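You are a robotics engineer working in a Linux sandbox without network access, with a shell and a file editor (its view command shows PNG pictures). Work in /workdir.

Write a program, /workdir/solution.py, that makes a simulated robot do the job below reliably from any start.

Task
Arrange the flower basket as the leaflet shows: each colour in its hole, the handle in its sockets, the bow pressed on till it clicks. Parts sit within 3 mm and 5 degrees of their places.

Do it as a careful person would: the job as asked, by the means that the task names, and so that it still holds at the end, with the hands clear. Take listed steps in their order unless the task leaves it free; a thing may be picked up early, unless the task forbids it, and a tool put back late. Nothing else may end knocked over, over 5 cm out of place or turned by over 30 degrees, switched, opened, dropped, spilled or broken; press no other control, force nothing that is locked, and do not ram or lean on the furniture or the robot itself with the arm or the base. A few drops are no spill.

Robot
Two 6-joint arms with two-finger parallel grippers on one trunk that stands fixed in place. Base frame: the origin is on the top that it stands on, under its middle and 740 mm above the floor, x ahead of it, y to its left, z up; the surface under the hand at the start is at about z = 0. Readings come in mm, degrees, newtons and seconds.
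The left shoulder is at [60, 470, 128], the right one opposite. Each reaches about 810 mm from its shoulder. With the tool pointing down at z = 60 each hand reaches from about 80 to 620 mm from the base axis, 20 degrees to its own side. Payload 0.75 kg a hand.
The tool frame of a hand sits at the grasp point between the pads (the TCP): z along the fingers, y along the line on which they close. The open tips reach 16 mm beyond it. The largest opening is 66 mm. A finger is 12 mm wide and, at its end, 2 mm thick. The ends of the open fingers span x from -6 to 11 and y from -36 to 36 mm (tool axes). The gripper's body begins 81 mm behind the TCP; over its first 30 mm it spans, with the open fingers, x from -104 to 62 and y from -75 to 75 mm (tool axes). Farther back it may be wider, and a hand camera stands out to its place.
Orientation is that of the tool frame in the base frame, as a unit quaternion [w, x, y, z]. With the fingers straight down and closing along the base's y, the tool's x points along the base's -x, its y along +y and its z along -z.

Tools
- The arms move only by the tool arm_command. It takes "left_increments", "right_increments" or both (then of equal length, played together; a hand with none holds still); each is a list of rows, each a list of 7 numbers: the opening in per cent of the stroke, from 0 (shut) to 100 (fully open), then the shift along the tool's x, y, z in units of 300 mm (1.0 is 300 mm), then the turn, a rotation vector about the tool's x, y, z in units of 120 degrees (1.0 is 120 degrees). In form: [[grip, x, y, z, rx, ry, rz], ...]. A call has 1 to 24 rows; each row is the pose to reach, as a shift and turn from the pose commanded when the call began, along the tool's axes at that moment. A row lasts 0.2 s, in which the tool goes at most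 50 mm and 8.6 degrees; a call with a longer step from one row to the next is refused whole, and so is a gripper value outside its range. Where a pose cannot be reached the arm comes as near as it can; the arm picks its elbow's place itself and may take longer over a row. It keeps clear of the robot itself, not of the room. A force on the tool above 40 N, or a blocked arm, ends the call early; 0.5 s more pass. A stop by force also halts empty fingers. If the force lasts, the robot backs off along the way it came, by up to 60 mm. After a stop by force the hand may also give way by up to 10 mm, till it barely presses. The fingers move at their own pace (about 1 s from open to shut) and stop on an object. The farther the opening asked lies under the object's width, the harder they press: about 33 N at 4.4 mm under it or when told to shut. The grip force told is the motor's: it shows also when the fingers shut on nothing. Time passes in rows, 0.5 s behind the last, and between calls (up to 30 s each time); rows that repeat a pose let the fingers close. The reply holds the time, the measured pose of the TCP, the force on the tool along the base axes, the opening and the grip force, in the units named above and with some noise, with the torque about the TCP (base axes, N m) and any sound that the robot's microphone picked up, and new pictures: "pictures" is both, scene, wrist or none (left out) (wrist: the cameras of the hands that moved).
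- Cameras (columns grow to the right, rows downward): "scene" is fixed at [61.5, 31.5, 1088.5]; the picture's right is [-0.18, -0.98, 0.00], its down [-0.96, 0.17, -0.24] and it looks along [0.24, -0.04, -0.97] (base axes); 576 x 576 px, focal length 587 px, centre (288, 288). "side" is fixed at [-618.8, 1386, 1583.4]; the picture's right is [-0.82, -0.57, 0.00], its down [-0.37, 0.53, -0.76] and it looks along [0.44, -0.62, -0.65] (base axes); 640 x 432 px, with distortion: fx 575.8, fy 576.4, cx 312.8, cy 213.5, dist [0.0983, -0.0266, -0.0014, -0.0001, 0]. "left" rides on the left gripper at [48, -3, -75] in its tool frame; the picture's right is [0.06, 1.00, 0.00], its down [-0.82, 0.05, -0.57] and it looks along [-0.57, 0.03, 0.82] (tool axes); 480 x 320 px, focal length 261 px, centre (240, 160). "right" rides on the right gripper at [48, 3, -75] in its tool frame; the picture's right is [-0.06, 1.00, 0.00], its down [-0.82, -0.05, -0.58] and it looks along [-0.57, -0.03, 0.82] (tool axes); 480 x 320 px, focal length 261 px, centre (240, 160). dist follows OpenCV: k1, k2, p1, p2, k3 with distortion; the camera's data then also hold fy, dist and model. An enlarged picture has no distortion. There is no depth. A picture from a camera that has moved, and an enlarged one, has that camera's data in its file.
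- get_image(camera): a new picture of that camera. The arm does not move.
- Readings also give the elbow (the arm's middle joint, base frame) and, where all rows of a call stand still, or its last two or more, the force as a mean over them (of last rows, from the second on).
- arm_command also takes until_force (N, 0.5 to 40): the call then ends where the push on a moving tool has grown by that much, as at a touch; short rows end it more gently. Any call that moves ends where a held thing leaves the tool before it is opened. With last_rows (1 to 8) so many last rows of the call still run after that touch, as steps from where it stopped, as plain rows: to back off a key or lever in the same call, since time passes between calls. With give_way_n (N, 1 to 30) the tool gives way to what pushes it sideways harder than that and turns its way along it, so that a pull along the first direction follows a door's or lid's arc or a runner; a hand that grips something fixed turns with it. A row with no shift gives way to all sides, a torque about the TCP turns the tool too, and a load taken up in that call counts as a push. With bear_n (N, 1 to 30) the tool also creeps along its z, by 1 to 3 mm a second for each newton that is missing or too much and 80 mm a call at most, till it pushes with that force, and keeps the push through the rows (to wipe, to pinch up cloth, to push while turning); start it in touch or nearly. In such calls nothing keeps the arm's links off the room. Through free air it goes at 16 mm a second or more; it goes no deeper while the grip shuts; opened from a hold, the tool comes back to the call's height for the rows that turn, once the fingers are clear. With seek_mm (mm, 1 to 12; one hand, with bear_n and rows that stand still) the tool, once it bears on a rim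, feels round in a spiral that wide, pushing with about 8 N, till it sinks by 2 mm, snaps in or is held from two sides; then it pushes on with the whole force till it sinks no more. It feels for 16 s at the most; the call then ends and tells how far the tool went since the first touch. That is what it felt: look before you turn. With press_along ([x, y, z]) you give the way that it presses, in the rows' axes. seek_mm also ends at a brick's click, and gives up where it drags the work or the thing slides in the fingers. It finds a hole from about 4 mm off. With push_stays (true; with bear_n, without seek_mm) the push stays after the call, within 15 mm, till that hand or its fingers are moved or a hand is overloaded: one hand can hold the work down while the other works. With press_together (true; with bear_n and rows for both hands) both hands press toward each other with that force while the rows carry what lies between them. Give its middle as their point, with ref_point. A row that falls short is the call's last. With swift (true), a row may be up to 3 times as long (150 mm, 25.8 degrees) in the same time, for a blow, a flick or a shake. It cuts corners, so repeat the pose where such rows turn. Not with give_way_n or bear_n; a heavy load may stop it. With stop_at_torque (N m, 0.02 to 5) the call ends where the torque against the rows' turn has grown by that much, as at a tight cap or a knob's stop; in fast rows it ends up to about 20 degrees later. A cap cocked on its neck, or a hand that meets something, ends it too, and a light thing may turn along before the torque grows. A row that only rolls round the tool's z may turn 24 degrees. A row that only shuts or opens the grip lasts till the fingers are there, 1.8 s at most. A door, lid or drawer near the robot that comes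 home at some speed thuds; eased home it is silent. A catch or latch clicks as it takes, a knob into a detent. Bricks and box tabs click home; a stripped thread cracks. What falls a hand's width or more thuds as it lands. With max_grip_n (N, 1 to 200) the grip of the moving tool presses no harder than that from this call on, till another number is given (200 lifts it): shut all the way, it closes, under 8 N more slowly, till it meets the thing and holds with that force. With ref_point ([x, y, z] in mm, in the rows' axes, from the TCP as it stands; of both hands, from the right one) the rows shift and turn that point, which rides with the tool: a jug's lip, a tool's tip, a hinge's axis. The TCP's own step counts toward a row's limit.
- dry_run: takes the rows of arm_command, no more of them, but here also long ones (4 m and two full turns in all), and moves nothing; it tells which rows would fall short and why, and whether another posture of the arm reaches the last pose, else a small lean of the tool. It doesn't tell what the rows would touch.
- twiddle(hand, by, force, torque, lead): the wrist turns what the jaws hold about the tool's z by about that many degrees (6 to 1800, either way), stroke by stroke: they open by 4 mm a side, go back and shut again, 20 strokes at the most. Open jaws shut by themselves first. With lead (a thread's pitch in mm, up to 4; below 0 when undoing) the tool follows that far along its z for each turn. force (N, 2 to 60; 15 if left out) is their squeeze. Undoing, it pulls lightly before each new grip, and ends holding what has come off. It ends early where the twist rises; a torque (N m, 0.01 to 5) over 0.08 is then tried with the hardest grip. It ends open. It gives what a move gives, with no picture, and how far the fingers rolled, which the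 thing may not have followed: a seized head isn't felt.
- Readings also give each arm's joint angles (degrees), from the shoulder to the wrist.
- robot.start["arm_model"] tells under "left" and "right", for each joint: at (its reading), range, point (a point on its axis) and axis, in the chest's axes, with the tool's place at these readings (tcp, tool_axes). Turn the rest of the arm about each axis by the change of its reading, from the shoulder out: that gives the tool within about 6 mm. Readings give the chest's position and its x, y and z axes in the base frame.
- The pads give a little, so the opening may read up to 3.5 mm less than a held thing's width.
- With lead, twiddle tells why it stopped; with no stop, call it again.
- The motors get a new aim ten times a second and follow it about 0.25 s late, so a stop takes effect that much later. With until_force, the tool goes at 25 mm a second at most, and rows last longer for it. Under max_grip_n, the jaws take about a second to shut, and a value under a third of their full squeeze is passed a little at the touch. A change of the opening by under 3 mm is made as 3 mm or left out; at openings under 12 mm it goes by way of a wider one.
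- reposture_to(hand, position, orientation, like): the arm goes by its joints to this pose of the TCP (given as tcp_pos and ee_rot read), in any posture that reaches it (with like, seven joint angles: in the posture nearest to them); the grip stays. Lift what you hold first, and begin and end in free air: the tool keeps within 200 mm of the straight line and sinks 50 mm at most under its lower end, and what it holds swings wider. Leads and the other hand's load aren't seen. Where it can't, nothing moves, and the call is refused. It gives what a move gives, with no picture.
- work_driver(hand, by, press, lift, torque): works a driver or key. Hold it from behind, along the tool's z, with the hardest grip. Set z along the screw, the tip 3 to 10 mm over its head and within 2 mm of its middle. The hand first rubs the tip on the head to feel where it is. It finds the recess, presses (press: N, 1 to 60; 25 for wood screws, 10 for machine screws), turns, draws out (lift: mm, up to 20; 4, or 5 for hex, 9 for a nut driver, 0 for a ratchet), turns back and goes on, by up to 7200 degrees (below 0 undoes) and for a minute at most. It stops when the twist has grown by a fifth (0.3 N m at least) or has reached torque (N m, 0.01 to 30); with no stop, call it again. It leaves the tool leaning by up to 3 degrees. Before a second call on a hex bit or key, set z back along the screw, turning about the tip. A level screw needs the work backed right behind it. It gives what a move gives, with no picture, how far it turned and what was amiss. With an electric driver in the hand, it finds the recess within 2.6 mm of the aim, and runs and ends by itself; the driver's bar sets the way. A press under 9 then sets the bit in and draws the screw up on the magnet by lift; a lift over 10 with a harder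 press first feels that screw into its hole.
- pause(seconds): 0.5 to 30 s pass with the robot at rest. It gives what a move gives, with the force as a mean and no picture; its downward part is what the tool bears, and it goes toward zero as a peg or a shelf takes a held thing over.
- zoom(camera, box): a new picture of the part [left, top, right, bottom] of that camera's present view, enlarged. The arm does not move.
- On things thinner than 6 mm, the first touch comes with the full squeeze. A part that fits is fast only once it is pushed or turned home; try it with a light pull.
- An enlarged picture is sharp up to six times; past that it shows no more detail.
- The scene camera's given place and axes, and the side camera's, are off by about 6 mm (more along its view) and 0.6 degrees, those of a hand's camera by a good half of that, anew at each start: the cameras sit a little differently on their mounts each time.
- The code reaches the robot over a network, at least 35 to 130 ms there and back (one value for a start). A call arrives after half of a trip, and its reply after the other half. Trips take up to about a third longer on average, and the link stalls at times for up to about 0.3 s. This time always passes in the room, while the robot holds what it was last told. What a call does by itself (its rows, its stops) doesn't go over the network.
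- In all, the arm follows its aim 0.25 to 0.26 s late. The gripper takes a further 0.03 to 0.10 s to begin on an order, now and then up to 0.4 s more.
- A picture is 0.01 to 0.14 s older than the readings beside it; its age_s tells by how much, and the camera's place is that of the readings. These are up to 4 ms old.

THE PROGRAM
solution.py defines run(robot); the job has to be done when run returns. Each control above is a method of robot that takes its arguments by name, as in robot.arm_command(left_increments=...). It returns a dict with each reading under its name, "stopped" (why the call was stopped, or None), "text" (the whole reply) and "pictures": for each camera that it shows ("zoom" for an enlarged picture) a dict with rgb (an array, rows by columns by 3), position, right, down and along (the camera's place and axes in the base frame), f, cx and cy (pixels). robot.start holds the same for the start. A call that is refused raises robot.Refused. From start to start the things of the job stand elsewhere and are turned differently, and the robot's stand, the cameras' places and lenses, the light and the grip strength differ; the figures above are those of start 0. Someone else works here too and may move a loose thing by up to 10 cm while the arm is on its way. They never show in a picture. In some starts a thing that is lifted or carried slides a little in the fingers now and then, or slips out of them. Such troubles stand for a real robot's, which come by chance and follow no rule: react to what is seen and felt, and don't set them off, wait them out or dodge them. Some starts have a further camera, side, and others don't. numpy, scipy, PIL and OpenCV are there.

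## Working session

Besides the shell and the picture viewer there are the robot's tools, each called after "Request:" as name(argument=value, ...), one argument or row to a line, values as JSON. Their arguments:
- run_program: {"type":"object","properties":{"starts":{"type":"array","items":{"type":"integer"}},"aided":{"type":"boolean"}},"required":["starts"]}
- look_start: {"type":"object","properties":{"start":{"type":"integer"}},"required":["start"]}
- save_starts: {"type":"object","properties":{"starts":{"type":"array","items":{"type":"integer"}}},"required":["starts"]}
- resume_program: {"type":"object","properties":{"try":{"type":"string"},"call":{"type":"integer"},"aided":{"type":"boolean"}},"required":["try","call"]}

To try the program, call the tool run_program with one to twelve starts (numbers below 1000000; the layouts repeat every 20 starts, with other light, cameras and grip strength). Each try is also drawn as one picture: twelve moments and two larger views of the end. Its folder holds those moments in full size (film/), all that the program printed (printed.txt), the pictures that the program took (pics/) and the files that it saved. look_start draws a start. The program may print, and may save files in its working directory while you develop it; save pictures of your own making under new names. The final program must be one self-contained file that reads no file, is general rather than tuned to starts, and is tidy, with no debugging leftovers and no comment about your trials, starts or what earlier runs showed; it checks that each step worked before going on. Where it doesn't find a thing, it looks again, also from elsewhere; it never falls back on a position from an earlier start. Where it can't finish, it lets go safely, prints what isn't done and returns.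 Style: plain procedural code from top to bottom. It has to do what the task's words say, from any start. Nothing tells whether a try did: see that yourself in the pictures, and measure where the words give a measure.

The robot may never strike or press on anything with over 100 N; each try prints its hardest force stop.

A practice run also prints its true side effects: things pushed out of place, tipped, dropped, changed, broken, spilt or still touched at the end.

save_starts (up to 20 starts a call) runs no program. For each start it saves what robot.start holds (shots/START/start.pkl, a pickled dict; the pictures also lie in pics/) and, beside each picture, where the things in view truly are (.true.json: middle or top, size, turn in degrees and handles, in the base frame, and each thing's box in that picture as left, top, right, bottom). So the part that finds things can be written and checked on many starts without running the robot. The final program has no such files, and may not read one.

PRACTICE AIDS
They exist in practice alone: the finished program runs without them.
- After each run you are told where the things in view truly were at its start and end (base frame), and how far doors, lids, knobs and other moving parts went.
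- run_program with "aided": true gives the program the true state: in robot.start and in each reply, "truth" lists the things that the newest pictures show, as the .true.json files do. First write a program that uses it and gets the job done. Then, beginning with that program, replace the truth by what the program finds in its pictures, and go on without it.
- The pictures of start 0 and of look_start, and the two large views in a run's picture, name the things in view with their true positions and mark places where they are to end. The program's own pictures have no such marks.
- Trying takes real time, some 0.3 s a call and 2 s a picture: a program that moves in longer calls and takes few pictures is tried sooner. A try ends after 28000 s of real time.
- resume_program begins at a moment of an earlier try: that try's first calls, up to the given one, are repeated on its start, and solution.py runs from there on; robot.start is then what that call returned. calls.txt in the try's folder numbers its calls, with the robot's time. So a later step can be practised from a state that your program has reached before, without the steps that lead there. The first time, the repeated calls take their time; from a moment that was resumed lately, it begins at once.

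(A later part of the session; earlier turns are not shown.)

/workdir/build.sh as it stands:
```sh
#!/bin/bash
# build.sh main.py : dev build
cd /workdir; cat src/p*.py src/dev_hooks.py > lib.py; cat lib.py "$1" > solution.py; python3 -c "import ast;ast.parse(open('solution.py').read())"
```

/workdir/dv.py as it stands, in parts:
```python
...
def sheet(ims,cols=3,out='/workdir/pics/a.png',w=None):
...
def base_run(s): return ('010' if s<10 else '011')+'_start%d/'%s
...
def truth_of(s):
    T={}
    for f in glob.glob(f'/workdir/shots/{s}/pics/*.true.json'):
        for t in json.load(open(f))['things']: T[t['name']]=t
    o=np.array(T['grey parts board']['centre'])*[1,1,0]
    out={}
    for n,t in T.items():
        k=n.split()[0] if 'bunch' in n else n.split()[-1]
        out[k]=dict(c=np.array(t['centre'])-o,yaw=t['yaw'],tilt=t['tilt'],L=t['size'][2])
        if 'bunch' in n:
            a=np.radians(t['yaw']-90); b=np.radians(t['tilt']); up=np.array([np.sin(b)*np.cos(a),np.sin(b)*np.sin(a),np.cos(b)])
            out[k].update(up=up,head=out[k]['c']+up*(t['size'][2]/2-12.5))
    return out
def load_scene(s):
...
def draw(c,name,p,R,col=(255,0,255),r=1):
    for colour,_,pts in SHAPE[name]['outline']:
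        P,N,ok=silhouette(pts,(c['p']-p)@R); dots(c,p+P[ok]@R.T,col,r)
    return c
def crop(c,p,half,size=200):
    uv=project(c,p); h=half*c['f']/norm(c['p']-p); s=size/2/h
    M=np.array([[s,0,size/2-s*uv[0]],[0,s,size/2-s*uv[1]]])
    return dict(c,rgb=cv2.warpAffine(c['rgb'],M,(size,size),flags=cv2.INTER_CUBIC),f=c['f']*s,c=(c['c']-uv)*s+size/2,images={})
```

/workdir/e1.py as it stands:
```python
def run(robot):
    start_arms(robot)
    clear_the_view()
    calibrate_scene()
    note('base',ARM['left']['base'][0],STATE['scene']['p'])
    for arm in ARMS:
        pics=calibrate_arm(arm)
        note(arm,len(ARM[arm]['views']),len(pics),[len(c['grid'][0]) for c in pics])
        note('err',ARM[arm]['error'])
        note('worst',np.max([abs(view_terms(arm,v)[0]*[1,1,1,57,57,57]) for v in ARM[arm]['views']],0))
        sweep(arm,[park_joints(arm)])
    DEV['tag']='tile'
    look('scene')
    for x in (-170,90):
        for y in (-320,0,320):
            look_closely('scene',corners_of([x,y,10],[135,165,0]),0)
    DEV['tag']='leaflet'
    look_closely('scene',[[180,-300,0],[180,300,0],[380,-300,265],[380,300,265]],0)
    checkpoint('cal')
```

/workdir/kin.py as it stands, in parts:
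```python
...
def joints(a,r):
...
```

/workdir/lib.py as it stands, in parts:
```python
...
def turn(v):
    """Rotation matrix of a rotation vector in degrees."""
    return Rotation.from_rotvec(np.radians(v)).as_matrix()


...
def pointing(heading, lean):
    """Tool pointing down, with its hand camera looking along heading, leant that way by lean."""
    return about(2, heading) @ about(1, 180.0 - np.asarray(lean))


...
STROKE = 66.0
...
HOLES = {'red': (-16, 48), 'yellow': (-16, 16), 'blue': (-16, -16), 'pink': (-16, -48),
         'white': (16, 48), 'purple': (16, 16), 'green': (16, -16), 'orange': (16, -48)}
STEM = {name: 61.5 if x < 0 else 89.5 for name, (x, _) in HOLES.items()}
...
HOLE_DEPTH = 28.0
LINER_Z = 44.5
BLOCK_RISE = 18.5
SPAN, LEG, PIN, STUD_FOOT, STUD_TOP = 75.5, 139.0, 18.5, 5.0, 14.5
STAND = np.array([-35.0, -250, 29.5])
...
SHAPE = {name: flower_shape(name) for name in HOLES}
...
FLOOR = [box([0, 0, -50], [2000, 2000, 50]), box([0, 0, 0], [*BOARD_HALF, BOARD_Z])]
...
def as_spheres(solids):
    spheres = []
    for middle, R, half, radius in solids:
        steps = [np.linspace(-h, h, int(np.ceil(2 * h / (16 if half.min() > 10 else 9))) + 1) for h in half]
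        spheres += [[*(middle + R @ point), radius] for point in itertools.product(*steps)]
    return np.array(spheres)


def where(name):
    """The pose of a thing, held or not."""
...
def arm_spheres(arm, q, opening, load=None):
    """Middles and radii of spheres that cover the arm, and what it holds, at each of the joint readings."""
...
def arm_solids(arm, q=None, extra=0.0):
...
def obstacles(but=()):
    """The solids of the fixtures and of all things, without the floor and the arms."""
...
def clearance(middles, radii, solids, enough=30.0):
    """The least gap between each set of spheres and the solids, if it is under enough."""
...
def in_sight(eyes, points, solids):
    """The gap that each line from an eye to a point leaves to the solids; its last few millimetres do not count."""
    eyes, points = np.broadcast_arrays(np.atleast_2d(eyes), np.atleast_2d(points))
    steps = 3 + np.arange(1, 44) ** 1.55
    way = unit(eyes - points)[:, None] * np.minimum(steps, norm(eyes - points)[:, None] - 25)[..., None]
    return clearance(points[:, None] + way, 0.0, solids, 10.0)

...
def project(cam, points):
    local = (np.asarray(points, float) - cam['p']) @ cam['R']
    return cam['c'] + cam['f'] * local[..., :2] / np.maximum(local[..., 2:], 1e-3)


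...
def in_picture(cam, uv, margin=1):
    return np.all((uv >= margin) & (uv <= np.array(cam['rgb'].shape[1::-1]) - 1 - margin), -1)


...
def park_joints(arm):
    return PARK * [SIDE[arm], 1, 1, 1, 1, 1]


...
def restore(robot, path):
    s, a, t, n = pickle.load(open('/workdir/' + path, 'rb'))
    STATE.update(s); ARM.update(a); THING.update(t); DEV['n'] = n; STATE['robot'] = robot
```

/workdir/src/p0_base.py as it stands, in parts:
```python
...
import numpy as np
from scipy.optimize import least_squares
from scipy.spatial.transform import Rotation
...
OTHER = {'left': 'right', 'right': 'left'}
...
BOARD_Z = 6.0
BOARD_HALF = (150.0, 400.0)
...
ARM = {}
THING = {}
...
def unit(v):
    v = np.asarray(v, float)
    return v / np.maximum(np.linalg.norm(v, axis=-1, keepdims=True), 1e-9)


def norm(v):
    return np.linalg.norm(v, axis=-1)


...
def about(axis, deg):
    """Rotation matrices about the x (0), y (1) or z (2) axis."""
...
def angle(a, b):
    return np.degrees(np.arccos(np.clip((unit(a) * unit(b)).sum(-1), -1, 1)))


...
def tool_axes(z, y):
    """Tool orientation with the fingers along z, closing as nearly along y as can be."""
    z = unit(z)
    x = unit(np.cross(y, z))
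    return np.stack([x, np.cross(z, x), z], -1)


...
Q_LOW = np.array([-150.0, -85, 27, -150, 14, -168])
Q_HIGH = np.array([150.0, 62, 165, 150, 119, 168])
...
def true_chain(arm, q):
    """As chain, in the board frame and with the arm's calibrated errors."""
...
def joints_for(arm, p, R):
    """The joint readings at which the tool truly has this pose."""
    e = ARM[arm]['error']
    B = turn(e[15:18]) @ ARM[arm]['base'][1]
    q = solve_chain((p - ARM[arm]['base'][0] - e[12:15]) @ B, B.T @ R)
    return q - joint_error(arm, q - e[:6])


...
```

```bash
cd /workdir && cat > src/p5_planning.py <<'EOF'
# ---------------------------------------------------------------- planning

def grasp(place, R, width, opening, merit, final=True):
    """A way to hold a thing: its pose in the tool frame, the openings, and whether it can be fitted from there."""
    return {'p': np.array(place, float), 'R': R, 'width': width, 'opening': opening, 'merit': merit, 'final': final}


def slanted(pitch, skew=0.0):
    """The axes, in the tool frame, of a thing that hangs from the fingers at this slant."""
    return about(2, skew) @ about(1, pitch) @ about(0, 180.0)


def flower_grasps(name):
    seen = 18 if STEM[name] > 70 else 35
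    grasps = [grasp([2.5, 0, 8], slanted(pitch), 21, 34, -abs(pitch - 20) / 30 - 2 * (not 0 <= pitch <= seen))
              for pitch in range(-55, 56, 5)]
    for pitch, skew in itertools.product((-120, -105, -90, -75, -60, 60, 75, 90, 105, 120), (0, -20, 20, -40, 40)):
        grasps.append(grasp([2.5, 0, 8], slanted(pitch, skew), 21, 30, -abs(abs(pitch) - 80) / 30 - abs(skew) / 15, False))
    for pitch, along in itertools.product((-120, -105, -90, -75, -60, 60, 75, 90, 105, 120), (22, 32)):
        R = slanted(pitch)
        grasps.append(grasp([3, 0, 12.5] + along * R[:, 2], R, 9.5 if along < 25 else 5, 18, -along / 5, False))
    return grasps


def upright_grasps(held_at, depth, width, opening):
    """For a thing that is held across its x, at this point of it and this far along the fingers."""
    turns = [slanted(pitch) @ about(2, 90.0) for pitch in range(-45, 46, 5)]
    return [grasp([3, 0, depth] - R @ held_at, R, width, opening, -angle(-R[:, 2], Z) / 20) for R in turns]


GRASPS = {name: flower_grasps(name) for name in HOLES}
GRASPS.update(block=upright_grasps(-8 * Z, 10, 56, STROKE), handle=upright_grasps(0 * Z, 9, 11, 26),
              bow=upright_grasps(9 * Z, 10.5, 14, 28))
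RISE = dict({name: 50.0 for name in HOLES}, block=50.0, handle=46.0, bow=30.0)


def same_poses(name, p, R):
    """All poses in which a thing looks as it does at these."""
    spins = about(2, np.arange(0, 360, 10.0) if name in HOLES else np.array([0, 180.0]))
    R = np.reshape(R, (-1, 1, 3, 3)) @ spins
    return np.repeat(np.reshape(p, (-1, 3)), len(spins), 0), R.reshape(-1, 3, 3)


def tool_for(hold, p, R):
    """The tool's pose when a thing, at this pose in the tool frame, has the pose p, R."""
    T = R @ hold[1].T
    return p - T @ hold[0], T


def way_out(T):
    """Upward, but within the plane between the pads."""
    return unit(Z - T[..., 2:, 1] * T[..., 1])


def leeway(q):
    """Degrees to the nearest limit of the joints. The wrist bends less far toward the block on its back."""
    high = Q_HIGH - np.maximum(0, -25 * np.cos(np.radians(q[..., 5:]))) * [0, 0, 0, 0, 1, 0]
    return np.minimum(q - Q_LOW, high - q).min(-1)


def rate(arm, name, grip, p, R, rise, solids):
    """How well the hand gets at the thing, at each of these poses, with this grasp. Hopeless ones are -inf."""
    P, T = tool_for((grip['p'], grip['R']), p, R)
    q = joints_for(arm, P + np.array([0, 0.3, 0.6, 1])[:, None, None] * rise * way_out(T), T)
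    room = leeway(q).min(0)
    good = np.nonzero((room > 2) & (abs(T[:, 2, 1]) < 0.65))[0]
    scores = np.full(len(P), -np.inf)
    if len(good):
        low = clearance(*arm_spheres(arm, q[0, good], grip['opening']), FLOOR)
        good = good[low > 1.2]
    if len(good):
        middles, radii = arm_spheres(arm, q[:, good].reshape(-1, 6), grip['opening'])
        radii = np.where(radii > 0, radii + 3, 0)
        gap = np.minimum(clearance(middles, radii, solids, 10.0), clearance(middles[:, radii > 0], radii[radii > 0], FLOOR, 10.0))
        gap = gap.reshape(4, -1).min(0)
        lean = angle(T[good, :, 2], -Z)
        merit = grip['merit'] - 8 / (1 + gap.clip(0)) - 12 / room[good] - 12 * abs(T[good, 2, 1]) - (lean / 60) ** 4
        scores[good] = np.where(gap > 1, merit, -np.inf)
    return scores


def best_pose(arm, name, grip, p, R, rise, solids):
    """Of all the poses that look the same, the one that suits this grasp best, and its score."""
    p, R = same_poses(name, p, R)
    scores = rate(arm, name, grip, p, R, rise, solids)
    return scores.max(), p[scores.argmax()], R[scores.argmax()]


def gaps_along(arm, q, solids):
    middles, radii = arm_spheres(arm, q, max(ARM[arm]['width'], ARM[arm]['opening']), ARM[arm]['load'])
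    return np.where(leeway(q) > -3, clearance(middles, radii, solids), -100)


def distance_moved(a, b):
    return (np.radians(abs(a - b)) * [520, 520, 420, 200, 260, 130]).sum(-1) * 0.7


def find_path(arm, goal, margin, count):
    """Waypoints for the joints that keep this margin from everything, as far as the path's two ends allow."""
    state = ARM[arm]
    solids = FLOOR + obstacles(but=state['load'][:1] if state['load'] else ()) + arm_solids(OTHER[arm], extra=8.0)
    ends = np.array([state['q'], goal])
    at_ends = np.minimum(gaps_along(arm, ends, solids), margin) - 1.5
    p, R = true_chain(arm, ends)[:2]
    random = np.random.default_rng(count)
    nodes = [ends, [park_joints(arm)]]
    for k in (0, 1):
        shifts = unit(random.normal([0, 0, 0.8], 1, (count, 3))) * random.uniform(25, 190, (count, 1))
        shifts[:12] = np.kron([[1], [2], [4]], 30 * np.array([Z, -R[k, :, 2], -X, unit(ARM[arm]['base'][0] - p[k]) + Z]))
        near = joints_for(arm, p[k] + shifts, R[k])
        blend = random.uniform(0, 1, (count, 1)) * (random.uniform(size=(count, 6)) < 0.5)
        nodes += [near, near + blend * (ends[1 - k] - near), near + blend * (park_joints(arm) - near)]
    nodes = np.vstack(nodes)
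    usable = (leeway(nodes) > 2) & (gaps_along(arm, nodes, solids) > margin)
    nodes = np.vstack([ends, nodes[2:][usable[2:]]])
    lengths = distance_moved(nodes[:, None], nodes) + 60
    cleared = set()
    for _ in range(5 * count):
        way, before = [1], dijkstra(lengths, indices=0, return_predecessors=True)[1]
        while way[0] > 0:
            way.insert(0, before[way[0]])
        if way[0] < 0:
            break
        for a, b in set(zip(way, way[1:])) - cleared:
            q = np.linspace(nodes[a], nodes[b], int(lengths[a, b] / 12))
            needed = (at_ends + 0.2 * distance_moved(q[:, None], ends)).min(1).clip(max=margin)
            if np.any(gaps_along(arm, q, solids) < needed):
                lengths[a, b] = lengths[b, a] = 0
                break
            cleared.add((a, b))
        else:
            return nodes[way[1:]]
    return None


def viewpoint(arm, points, solids, apart=(), nearest=165.0):
    """Joint readings from which the hand's camera sees the points well, from another side than the eyes in apart."""
    points = np.reshape(points, (-1, 3))
    middle = points.mean(0)
    random = np.random.default_rng(len(apart))
    count = 6000
    nearest = max(nearest, 2.2 * norm(points - middle).max())
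    reach = nearest + random.uniform(0, 1, count) ** 1.5 * 160
    dip = random.uniform(15, 80, count)
    R = about(2, random.uniform(0, 360, count)) @ about(1, 90 + dip) @ about(2, random.normal(-90, 45, count)) @ about(0, -9.0)
    eyes = middle - reach[:, None] * (R @ about(0, 9.0))[..., 2]
    q = joints_for(arm, *tool_for(ARM[arm]['mount'], eyes, R))
    merit = -reach / 100 - abs(dip - 42) / 40 - 10 / leeway(q).clip(1) - distance_moved(q, ARM[arm]['q']) / 1500
    for eye in apart:
        merit -= 4 * (1 - np.sin(np.radians(angle(eyes - middle, eye - middle))))
    order = np.argsort(-merit)
    order = order[leeway(q[order]) > 4]
    for first in range(0, len(order), 60):
        some = order[first:first + 60]
        for point in points:
            some = some[in_sight(eyes[some], point, solids) > 1] if len(some) else some
        if len(some):
            some = some[gaps_along(arm, q[some], FLOOR + obstacles() + arm_solids(OTHER[arm], extra=10.0)) > 18]
        if len(some):
            return q[some[0]]
    return None


def goal_of(name):
    """Where a part belongs, going by the part that takes it."""
    if name in HOLES:
        p, R = where('block')
        return p + R @ [*HOLES[name], STEM[name] - HOLE_DEPTH], R
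    p, R = where('handle' if name == 'bow' else 'basket')
    return p + R[:, 2] * {'block': BLOCK_RISE, 'handle': LEG, 'bow': STUD_FOOT}[name], R


def levelled(name, R):
    """The same pose of a flower, spun about its stem till its y is level."""
    if name not in HOLES or R[2, 2] > 0.95:
        return R
    return tool_axes(R[:, 2], np.cross(Z, R[:, 2]))


def fitting_grasps(name):
    """The arms and grasps with which a part can be put in its place, and their scores there."""
    solids = obstacles(but=[name])
    found = [(best_pose(arm, name, grip, *goal_of(name), RISE[name], solids)[0], arm, grip)
             for arm in ARMS for grip in GRASPS[name] if grip['final']]
    return [entry for entry in found if entry[0] > -np.inf]


def resting_places(name):
    """Free poses on the board in which a part can be laid down to be picked up anew."""
    spots = np.array([[x, s * y, BOARD_Z] for s in (1, -1) for x in (-115, -80, -45, -10, 20) for y in (0, 70, 130, 180, 230, 290, 350)])
    lying = about(1, np.degrees(np.arccos(9.5 / STEM[name]))) if name in HOLES else np.eye(3)
    turns = about(2, np.arange(0, 360 if name in HOLES else 180, 30.0)) @ lying
    p, R = np.repeat(spots, len(turns), 0), np.tile(turns, (len(spots), 1, 1))
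    p[:, 2] += {'block': 36, 'bow': 0}.get(name, 11)
    spheres = as_spheres(SHAPE[name]['solids'])
    middles = p[:, None] + spheres[:, :3] @ np.swapaxes(R, 1, 2)
    free = (clearance(middles, spheres[:, 3], obstacles(but=[name])) > 20) & np.all(abs(middles[..., :2]) < np.subtract(BOARD_HALF, 8), (1, 2))
    return p[free], R[free]


def plan_pick(name):
    """The best arm, grasp and pose for picking a part up, and where to lay it down if it can't be fitted so."""
    p, R = where(name)
    R = levelled(name, R)
    solids = obstacles(but=[name])
    fitting = fitting_grasps(name)
    plans = []
    for score, arm, grip in fitting:
        here, *at = best_pose(arm, name, grip, p, R, RISE[name], solids)
        plans.append((score + here - grip['merit'], arm, grip, at, None))
    if max([plan[0] for plan in plans], default=-np.inf) < -9 and name != 'handle':
        picks = [(*best_pose(arm, name, grip, p, R, RISE[name], solids), arm, grip) for arm in ARMS for grip in GRASPS[name]]
        picks = sorted([pick for pick in picks if pick[0] > -np.inf], key=lambda pick: -pick[0])
        P, T = resting_places(name)
        flipped = [T, T @ about(2, 180.0)]
        later = np.full(len(P), -30.0)
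        for score, arm, grip in sorted(fitting, key=lambda entry: -entry[0])[:24]:
            for turned in flipped:
                later = np.maximum(later, rate(arm, name, grip, P, turned, RISE[name], solids) + score - grip['merit'])
        some = np.argsort(-later + norm(P - p) / 400)[:60]
        for here, p1, R1, arm, grip in picks[:12] if len(some) else []:
            for turned in flipped:
                scores = rate(arm, name, grip, P[some], turned[some], RISE[name], solids) + later[some] - grip['merit']
                k = some[scores.argmax()]
                plans.append((here + scores.max() - 2, arm, grip, (p1, R1), (P[k], turned[k])))
    return sorted([plan for plan in plans if plan[0] > -np.inf], key=lambda plan: -plan[0])


EOF
sed -i 's/^from scipy.optimize import least_squares$/from scipy.sparse.csgraph import dijkstra/' src/p0_base.py
cat >> dv.py <<'EOF'
def set_truth(s):
    T=truth_of(s); THING.clear()
    for a in ARMS: ARM[a]['q']=park_joints(a); ARM[a]['width']=66
    for n in HOLES: THING[n]={'p':T[n]['head'],'R':tool_axes(T[n]['up'],[.1,.9,0])}
    Rz=lambda t:about(2,t['yaw']-90.)
    THING['block']={'p':T['block']['c']+18*Z,'R':Rz(T['block'])}
    THING['bow']={'p':T['bow']['c']-8*Z,'R':Rz(T['bow'])}
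    THING['basket']={'p':LINER_Z*Z,'R':np.eye(3)}
    THING['handle']={'p':STAND+LEG*Z,'R':np.eye(3)}
    l=T.get('leaflet'); THING['leaflet']={'p':(l['c']-[95,0,0])*[1,1,0],'R':about(2,l['yaw']+90.)} if l else {'p':np.array([175.,0,0]),'R':np.eye(3)}
    return T
ORDER=['block',*HOLES,'handle','bow']
EOF
cat > t11.py <<'EOF'
from dv import *
import sys
for s in map(int,sys.argv[1:]):
    restore(None,'runs/'+base_run(s)+'ck_cal.pkl'); set_truth(s); out=[]; t0=time.time()
    for a in ARMS:
        if len(ARM[a]['views'])<9: ARM[a]['error']*=0
    for name in ORDER:
        txt=name[:3]+':'
        for k in range(3):
            plans=plan_pick(name)
            if not plans: txt+='NONE'; break
            sc,arm,g,at,rest=plans[0]
            pitch=np.degrees(np.arctan2(-g['R'][0,2],-g['R'][2,2]))
            txt+='%s%d%s(%.0f)'%(arm[0],round(pitch),'' if g['width']>10 else 'c',sc)
            if rest is None: break
            txt+='>'; THING[name]={'p':rest[0],'R':rest[1]}
        out.append(txt); p,R=goal_of(name); THING[name]={'p':p,'R':R}
    print(s,'%.0fs'%(time.time()-t0),' '.join(out),flush=True)
EOF
cat > both.sh <<'EOF'
export OMP_NUM_THREADS=1 OPENBLAS_NUM_THREADS=1
python3 $1 0 1 2 3 4 5 6 7 8 9 > o1.txt 2>&1 & python3 $1 10 11 12 13 14 15 16 17 18 19 > o2.txt 2>&1; wait; cat o1.txt o2.txt
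[ -n "$2" ] && python3 -c "
from dv import *
sheet([np.array(Image.open(f'pics/a{k}.png')) for k in (0,10)],1)"
EOF
./build.sh e1.py; bash both.sh t11.py
```

```text
0 6s blo:l0(-3) red:l-55(-10) yel:r35(-4) blu:r55(-7) pin:NONE whi:l15(-2) pur:r15(-3) gre:l15(-3) ora:r15(-2) han:r20(-3) bow:r20(-3)
1 7s blo:l0(-3) red:l55(-6) yel:NONE blu:r-75c(-16)>r40(-5) pin:l75(-12)>r40(-5) whi:l15(-2) pur:r15(-3) gre:l15(-3) ora:r15(-2) han:r20(-3) bow:r15(-4)
2 5s blo:l0(-3) red:l40(-5) yel:r-55(-8) blu:r90(-12)>r40(-5) pin:r-90(-10)>r40(-5) whi:l15(-2) pur:r15(-2) gre:l15(-2) ora:r15(-2) han:r15(-3) bow:r15(-3)
3 8s blo:l0(-3) red:l-75(-10)>l40(-5) yel:r90(-11)>r40(-5) blu:r-120c(-17)>l40(-6) pin:l-75c(-14)>r40(-5) whi:l15(-2) pur:r15(-3) gre:l15(-3) ora:r15(-2) han:r20(-3) bow:r20(-4)
4 5s blo:l0(-3) red:l35(-4) yel:NONE blu:r40(-5) pin:r-75(-10)>r40(-5) whi:l15(-2) pur:r15(-3) gre:l15(-3) ora:r15(-2) han:r20(-3) bow:r20(-3)
5 8s blo:l0(-3) red:l90(-9)>l40(-5) yel:r75c(-17)>r40(-5) blu:r35(-3) pin:l-75(-10)>r40(-5) whi:l15(-2) pur:r15(-3) gre:l15(-3) ora:r15(-2) han:r25(-4) bow:r-25(-4)
6 14s blo:l-15(-4) red:l75(-10)>l40(-5) yel:r75(-10)>r40(-5) blu:r-55(-9) pin:l-90c(-16)>l40(-5) whi:l15(-2) pur:r15(-2) gre:l30(-5) ora:r15(-2) han:r10(-3) bow:NONE
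7 9s blo:l0(-3) red:l75c(-17)>l40(-5) yel:r-90(-10)>r40(-5) blu:r-75(-11)>r40(-5) pin:NONE whi:l15(-2) pur:r15(-3) gre:l15(-3) ora:r15(-2) han:r25(-4) bow:r-25(-4)
8 4s blo:l0(-3) red:l90(-10)>l40(-5) yel:r30(-3) blu:r40(-6) pin:l-50(-8) whi:l15(-2) pur:r15(-3) gre:l15(-3) ora:r15(-2) han:r20(-3) bow:r20(-3)
9 8s blo:l0(-3) red:l75(-10)>l40(-5) yel:r-55(-11) blu:NONE pin:r55(-10) whi:l15(-2) pur:r15(-3) gre:l15(-3) ora:r15(-2) han:r20(-3) bow:r-25(-4)
10 10s blo:l0(-3) red:l90c(-16)>l40(-5) yel:r90(-11)>r40(-5) blu:r-90(-10)>r40(-5) pin:l-75(-12)>r40(-5) whi:l15(-2) pur:r15(-3) gre:l15(-3) ora:r15(-2) han:r20(-3) bow:r-25(-4)
11 7s blo:l0(-3) red:l75(-12)>l40(-5) yel:r-75c(-19)>r40(-5) blu:r-90(-10)>r40(-5) pin:l45(-7) whi:l15(-2) pur:r15(-3) gre:l15(-3) ora:r15(-2) han:r25(-4) bow:r20(-4)
12 7s blo:l0(-3) red:l90(-10)>l40(-5) yel:r90c(-14)>r40(-5) blu:r60(-12)>r40(-5) pin:r-35(-7) whi:l15(-2) pur:r15(-2) gre:l15(-2) ora:r15(-2) han:r15(-3) bow:r10(-3)
13 6s blo:l0(-3) red:l-75(-9)>l40(-5) yel:r50(-6) blu:r45(-6) pin:l-105(-12)>l40(-5) whi:l15(-2) pur:r15(-3) gre:l15(-3) ora:r15(-2) han:r20(-3) bow:r20(-4)
14 7s blo:l0(-3) red:l50(-6) yel:r-90c(-18)>r45(-6) blu:r-90c(-19)>r45(-5) pin:l-90c(-14)>l40(-5) whi:l15(-2) pur:r15(-3) gre:l15(-3) ora:r15(-2) han:r20(-3) bow:r-25(-4)
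15 16s blo:l0(-3) red:l-75(-9)>l40(-5) yel:r120c(-26)>l45(-6) blu:r105c(-15)>r40(-6) pin:r-120c(-27)>l40(-6) whi:l15(-2) pur:r15(-3) gre:l15(-3) ora:r15(-2) han:r20(-3) bow:NONE
16 8s blo:l-10(-4) red:l35(-4) yel:r-75(-10)>r40(-5) blu:r-75(-12)>r40(-5) pin:r-90c(-22)>l40(-6) whi:l15(-2) pur:r15(-2) gre:l25(-5) ora:r15(-2) han:r10(-3) bow:r10(-3)
17 5s blo:l0(-3) red:l35(-4) yel:r-120(-13)>l45(-6) blu:r-55(-9) pin:l-105(-12)>l40(-5) whi:l15(-2) pur:r15(-2) gre:l15(-3) ora:r15(-2) han:r20(-3) bow:r-20(-4)
18 7s blo:l0(-3) red:l90c(-14)>l40(-5) yel:r40(-5) blu:r-75c(-17)>r40(-5) pin:l90c(-18)>l40(-5) whi:l15(-2) pur:r15(-3) gre:l15(-3) ora:r15(-2) han:r25(-4) bow:r20(-4)
19 11s blo:l-20(-5) red:l-75(-10)>l40(-5) yel:NONE blu:r105c(-14)>r40(-5) pin:r-75(-10)>r40(-5) whi:l25(-4) pur:r15(-2) gre:l35(-5) ora:r15(-2) han:r0(-3) bow:r0(-3)
```

```bash
cd /workdir && python3 - <<'EOF'
s=open('src/p5_planning.py').read()
old=s[s.index("def slanted("):s.index("def upright_grasps")]
new='''def slanted(pitch, skew=0.0):
    """The axes, in the tool frame, of a thing that hangs at this slant within the pads' plane and this skew out of it."""
    return about(1, pitch) @ about(0, 180.0 + skew)


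def flower_grasps(name):
    seen = 18 if STEM[name] > 70 else 35
    grasps = [grasp([2.5, 0, 8], slanted(pitch), 21, 32, -abs(pitch - 20) / 30 - 2 * (not 0 <= pitch <= seen))
              for pitch in range(-55, 56, 5)]
    for pitch, skew in itertools.product(range(-120, 121, 10), (0, -15, 15, -30, 30, -42, 42)):
        if abs(pitch) > 40:
            grasps.append(grasp([2.5, 0, 8], slanted(pitch, skew), 21, 29, -1 - abs(skew) / 15, False))
        if abs(pitch) > 50 and not skew:
            R = slanted(pitch)
            grasps += [grasp([3, 0, 12.5] + 21 * R[:, 2], R, 9.5, 18, -5, False), grasp([3, 0, 13.5] + 34 * R[:, 2], R, 5, 15, -8, False)]
    return grasps


'''
s=s.replace(old,new)
open('src/p5_planning.py','w').write(s)
s=open('dv.py').read()
s=s.replace("THING['bow']={'p':T['bow']['c']-8*Z,'R':Rz(T['bow'])}","THING['bow']={'p':T['bow']['c']-(8-2*(T['bow']['tilt']>5))*Z,'R':Rz(T['bow'])}")
open('dv.py','w').write(s)
EOF
sed -i "s/'' if g\['width'\]>10 else 'c'/('' if abs(g['R'][1,2])<.01 else 'k') if g['width']>10 else 'c' if g['width']>6 else 's'/" t11.py
./build.sh e1.py; bash both.sh t11.py | sed 's/whi:.*han/han/'
```

```text
0 6s blo:l0(-3) red:l-55(-10) yel:r35(-4) blu:r55(-7) pin:NONE han:r20(-3) bow:r20(-3)
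1 7s blo:l0(-3) red:l55(-6) yel:r-25(-9) blu:r-90k(-16)>r45(-6) pin:l70(-11)>r40(-5) han:r20(-3) bow:r15(-4)
2 6s blo:l0(-3) red:l40(-5) yel:r-55(-8) blu:r90(-12)>r40(-5) pin:r-90(-11)>r40(-5) han:r15(-3) bow:r15(-3)
3 9s blo:l0(-3) red:l-80(-10)>l40(-5) yel:r90(-12)>r40(-5) blu:r-100s(-21)>l40(-6) pin:l-100(-14)>l40(-6) han:r20(-3) bow:r20(-4)
4 6s blo:l0(-3) red:l35(-4) yel:NONE blu:r40(-5) pin:r-80(-11)>r40(-5) han:r20(-3) bow:r20(-3)
5 9s blo:l0(-3) red:l90(-10)>l40(-5) yel:r80c(-19)>r40(-5) blu:r35(-3) pin:l-80(-11)>r40(-5) han:r25(-4) bow:r-25(-4)
6 11s blo:l-15(-4) red:l80(-11)>l40(-5) yel:r80(-10)>r40(-5) blu:r-55(-9) pin:l-80k(-16)>r40(-5) han:r10(-3) bow:r20(-4)
7 10s blo:l0(-3) red:l80c(-17)>l40(-5) yel:r-55(-10) blu:r-80(-11)>r40(-5) pin:NONE han:r25(-4) bow:r-25(-4)
8 4s blo:l0(-3) red:l90(-10)>l40(-5) yel:r30(-3) blu:r40(-6) pin:l-50(-8) han:r20(-3) bow:r20(-3)
9 7s blo:l0(-3) red:l90(-10)>l40(-5) yel:r70(-12)>r40(-5) blu:NONE pin:r55(-9) han:r20(-3) bow:r-25(-4)
10 10s blo:l0(-3) red:l-90k(-14)>l40(-5) yel:r-80(-11)>r40(-5) blu:r-90(-10)>r40(-5) pin:l-70(-12)>r40(-5) han:r20(-3) bow:r-25(-4)
11 8s blo:l0(-3) red:l80(-10)>l40(-5) yel:r-80c(-19)>r40(-5) blu:r-90(-11)>r40(-5) pin:l45(-7) han:r25(-4) bow:r20(-4)
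12 8s blo:l0(-3) red:l90(-10)>l40(-5) yel:r80(-14)>r40(-5) blu:r-55(-11) pin:r-35(-7) han:r15(-3) bow:r10(-3)
13 6s blo:l0(-3) red:l-90(-10)>l40(-5) yel:r50(-6) blu:r45(-6) pin:l-100(-13)>l40(-5) han:r20(-3) bow:r20(-4)
14 8s blo:l0(-3) red:l50(-6) yel:r-90c(-18)>r45(-6) blu:r-80(-12)>r40(-5) pin:l-80(-13)>l40(-5) han:r20(-3) bow:r-25(-4)
15 19s blo:l0(-3) red:l-100(-10)>l40(-5) yel:r120c(-26)>l45(-6) blu:r100c(-15)>r40(-6) pin:r-120c(-29)>l40(-6) han:r20(-3) bow:r0(-7)>r20(-3)
16 9s blo:l-10(-4) red:l35(-4) yel:r-90(-11)>r40(-5) blu:r-80(-12)>r40(-5) pin:r90s(-19)>r40(-5) han:r10(-3) bow:r10(-3)
17 6s blo:l0(-3) red:l35(-4) yel:r-120(-13)>l45(-6) blu:r-55(-9) pin:l-110(-12)>l40(-5) han:r20(-3) bow:r-20(-4)
18 9s blo:l0(-3) red:l-90c(-15)>l40(-5) yel:r40(-5) blu:r-80c(-17)>r40(-5) pin:l90c(-19)>l40(-5) han:r25(-4) bow:r20(-4)
19 12s blo:l-20(-5) red:l90(-10)>l40(-5) yel:NONE blu:r-100(-12)>r40(-5) pin:r-80(-11)>r40(-5) han:r0(-3) bow:r0(-3)
```

```bash
cd /workdir && cat > t12.py <<'EOF'
from dv import *
ims=[]
for s,n in [(0,'pink'),(4,'yellow'),(7,'pink'),(9,'blue'),(19,'yellow'),(16,'pink'),(15,'yellow'),(15,'pink')]:
    cs=load_scene(s); T=set_truth(s); p,R=where(n)
    best=sorted([c for c in cs if in_picture(c,project(c,p),25) and (p-c['p'])@c['R'][:,2]>0],key=lambda c:-c['f']/norm(c['p']-p))
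    for c in ([c for c in best if c['name']=='scene'][:1]+[c for c in best if c['name']!='scene'][:1]):
        c=crop(c,p,100,300); c['tag']='%d %s'%(s,n); ims.append(draw(c,n,p,R))
sheet(ims,4)
EOF
python3 t12.py
```

```text
(no output)
```

View /workdir/pics/a.png

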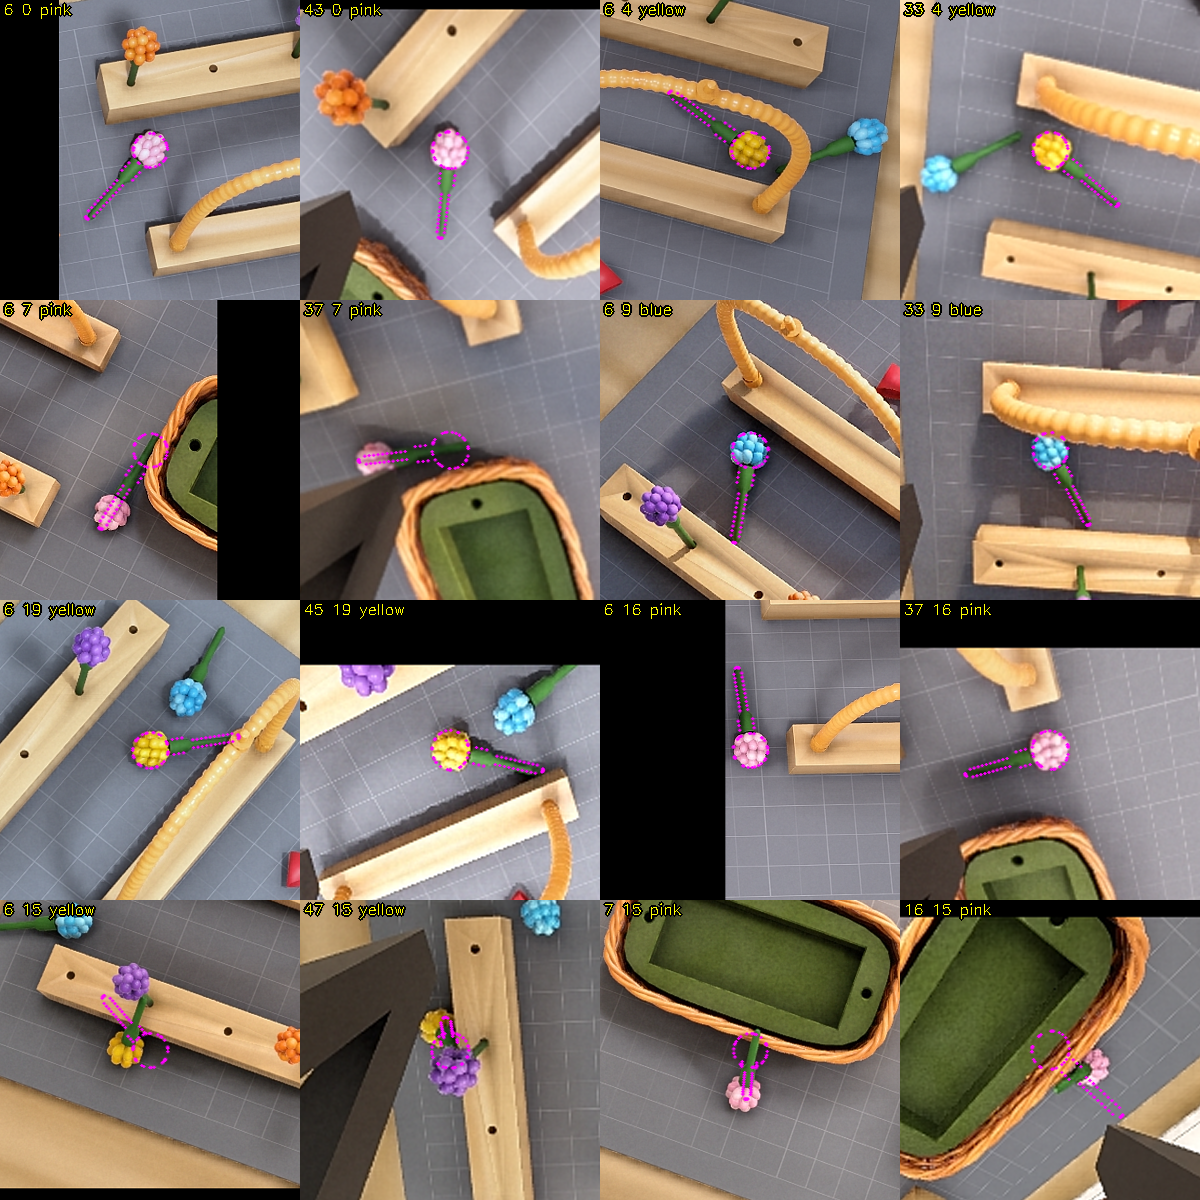

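```bash
cd /workdir && python3 - <<'EOF'
s=open('dv.py').read()
s=s.replace("            out[k].update(up=up,","            if (s,k) in ((1,'red'),(7,'pink'),(14,'pink')): up[:2]*=-1\n            if (s,k)==(15,'pink'): up=unit([.6,.02,-.8])\n            if (s,k)==(15,'yellow'): up=unit([.52,-.1,-.85])\n            out[k].update(up=up,")
open('dv.py','w').write(s)
EOF
cat > t13.py <<'EOF'
from dv import *
rng=np.random.default_rng(0)
for s,n in [(0,'pink'),(4,'yellow'),(9,'blue'),(19,'yellow'),(16,'pink'),(7,'pink'),(15,'yellow'),(15,'pink')]:
    restore(None,'runs/'+base_run(s)+'ck_cal.pkl'); T=set_truth(s); p,R=where(n); sol=obstacles(but=[n])
    N=20000
    lean=rng.uniform(0,65,N); a=rng.uniform(0,360,N)
    Tt=turn(np.column_stack([lean*np.cos(np.radians(a)),lean*np.sin(np.radians(a)),0*a]))@pointing(rng.uniform(0,360,N),np.zeros(N))
    d=-R[:,2]@Tt; skew=np.degrees(np.arcsin(abs(d[:,1])))
    res=[]
    for kind,at,op,dep,mx in (('head',0,29,8,43),('head70',0,29,8,70),('collar',21,18,12.5,10),('stem',40,15,13.5,10),('stem35',45,22,13.5,35)):
      for rise,wayk in ((0,0),(25,0),(25,1),(50,0),(50,1)):
        best=(-99,)
        for arm in ARMS:
            P=p-at*R[:,2]-Tt@[2.5,0,dep]
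            way=way_out(Tt) if wayk==0 else -Tt[:,:,2]
            q=joints_for(arm,P+np.array([0,.5,1])[:,None,None]*rise*way,Tt)
            g=np.nonzero((leeway(q).min(0)>2)&(skew<mx)&(abs(Tt[:,2,1])<.65))[0]
            if not len(g): continue
            g=g[clearance(*arm_spheres(arm,q[0,g],op),FLOOR)>1.0]
            if not len(g): continue
            gap=clearance(*arm_spheres(arm,q[:,g].reshape(-1,6),op),sol).reshape(3,-1).min(0); k=g[gap.argmax()]
            best=max(best,(gap.max(),arm[0],lean[k],skew[k]))
        res.append((kind+' ' if rise==0 else '')+'%.0f'%best[0])
    print(s,n,' '.join(res),flush=True)
EOF
python3 t13.py
```

```text
0 pink head 5 5 5 5 2 head70 5 5 5 5 2 collar 6 6 6 6 6 stem 0 0 0 0 0 stem35 11 11 11 11 11
4 yellow head 3 2 2 2 2 head70 3 3 3 3 3 collar 8 -1 -0 -0 -0 stem 6 -0 -0 -10 -10 stem35 -1 -1 -1 -3 -4
9 blue head 6 1 1 -3 -2 head70 6 4 4 -3 -2 collar 7 5 5 5 5 stem 3 1 1 1 -1 stem35 -2 -2 -2 -2 -4
19 yellow head 7 6 6 -1 -1 head70 8 7 7 -1 -1 collar 3 -2 -2 -2 -2 stem -0 -0 -0 -9 -8 stem35 -5 -5 -5 -13 -12
16 pink head 5 5 5 5 5 head70 10 10 10 10 10 collar 5 5 4 5 5 stem 9 9 9 9 9 stem35 1 1 1 1 1
7 pink head 12 12 12 12 12 head70 12 12 12 12 12 collar 0 0 0 0 0 stem 0 0 0 -0 0 stem35 -4 -4 -4 -4 -4
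15 yellow head 11 10 10 10 10 head70 11 10 10 10 10 collar 2 2 2 2 1 stem 8 5 8 1 8 stem35 9 6 9 3 9
15 pink head 24 24 24 24 22 head70 24 24 24 24 22 collar 13 13 13 13 13 stem 3 3 3 3 3 stem35 3 3 3 3 3
```

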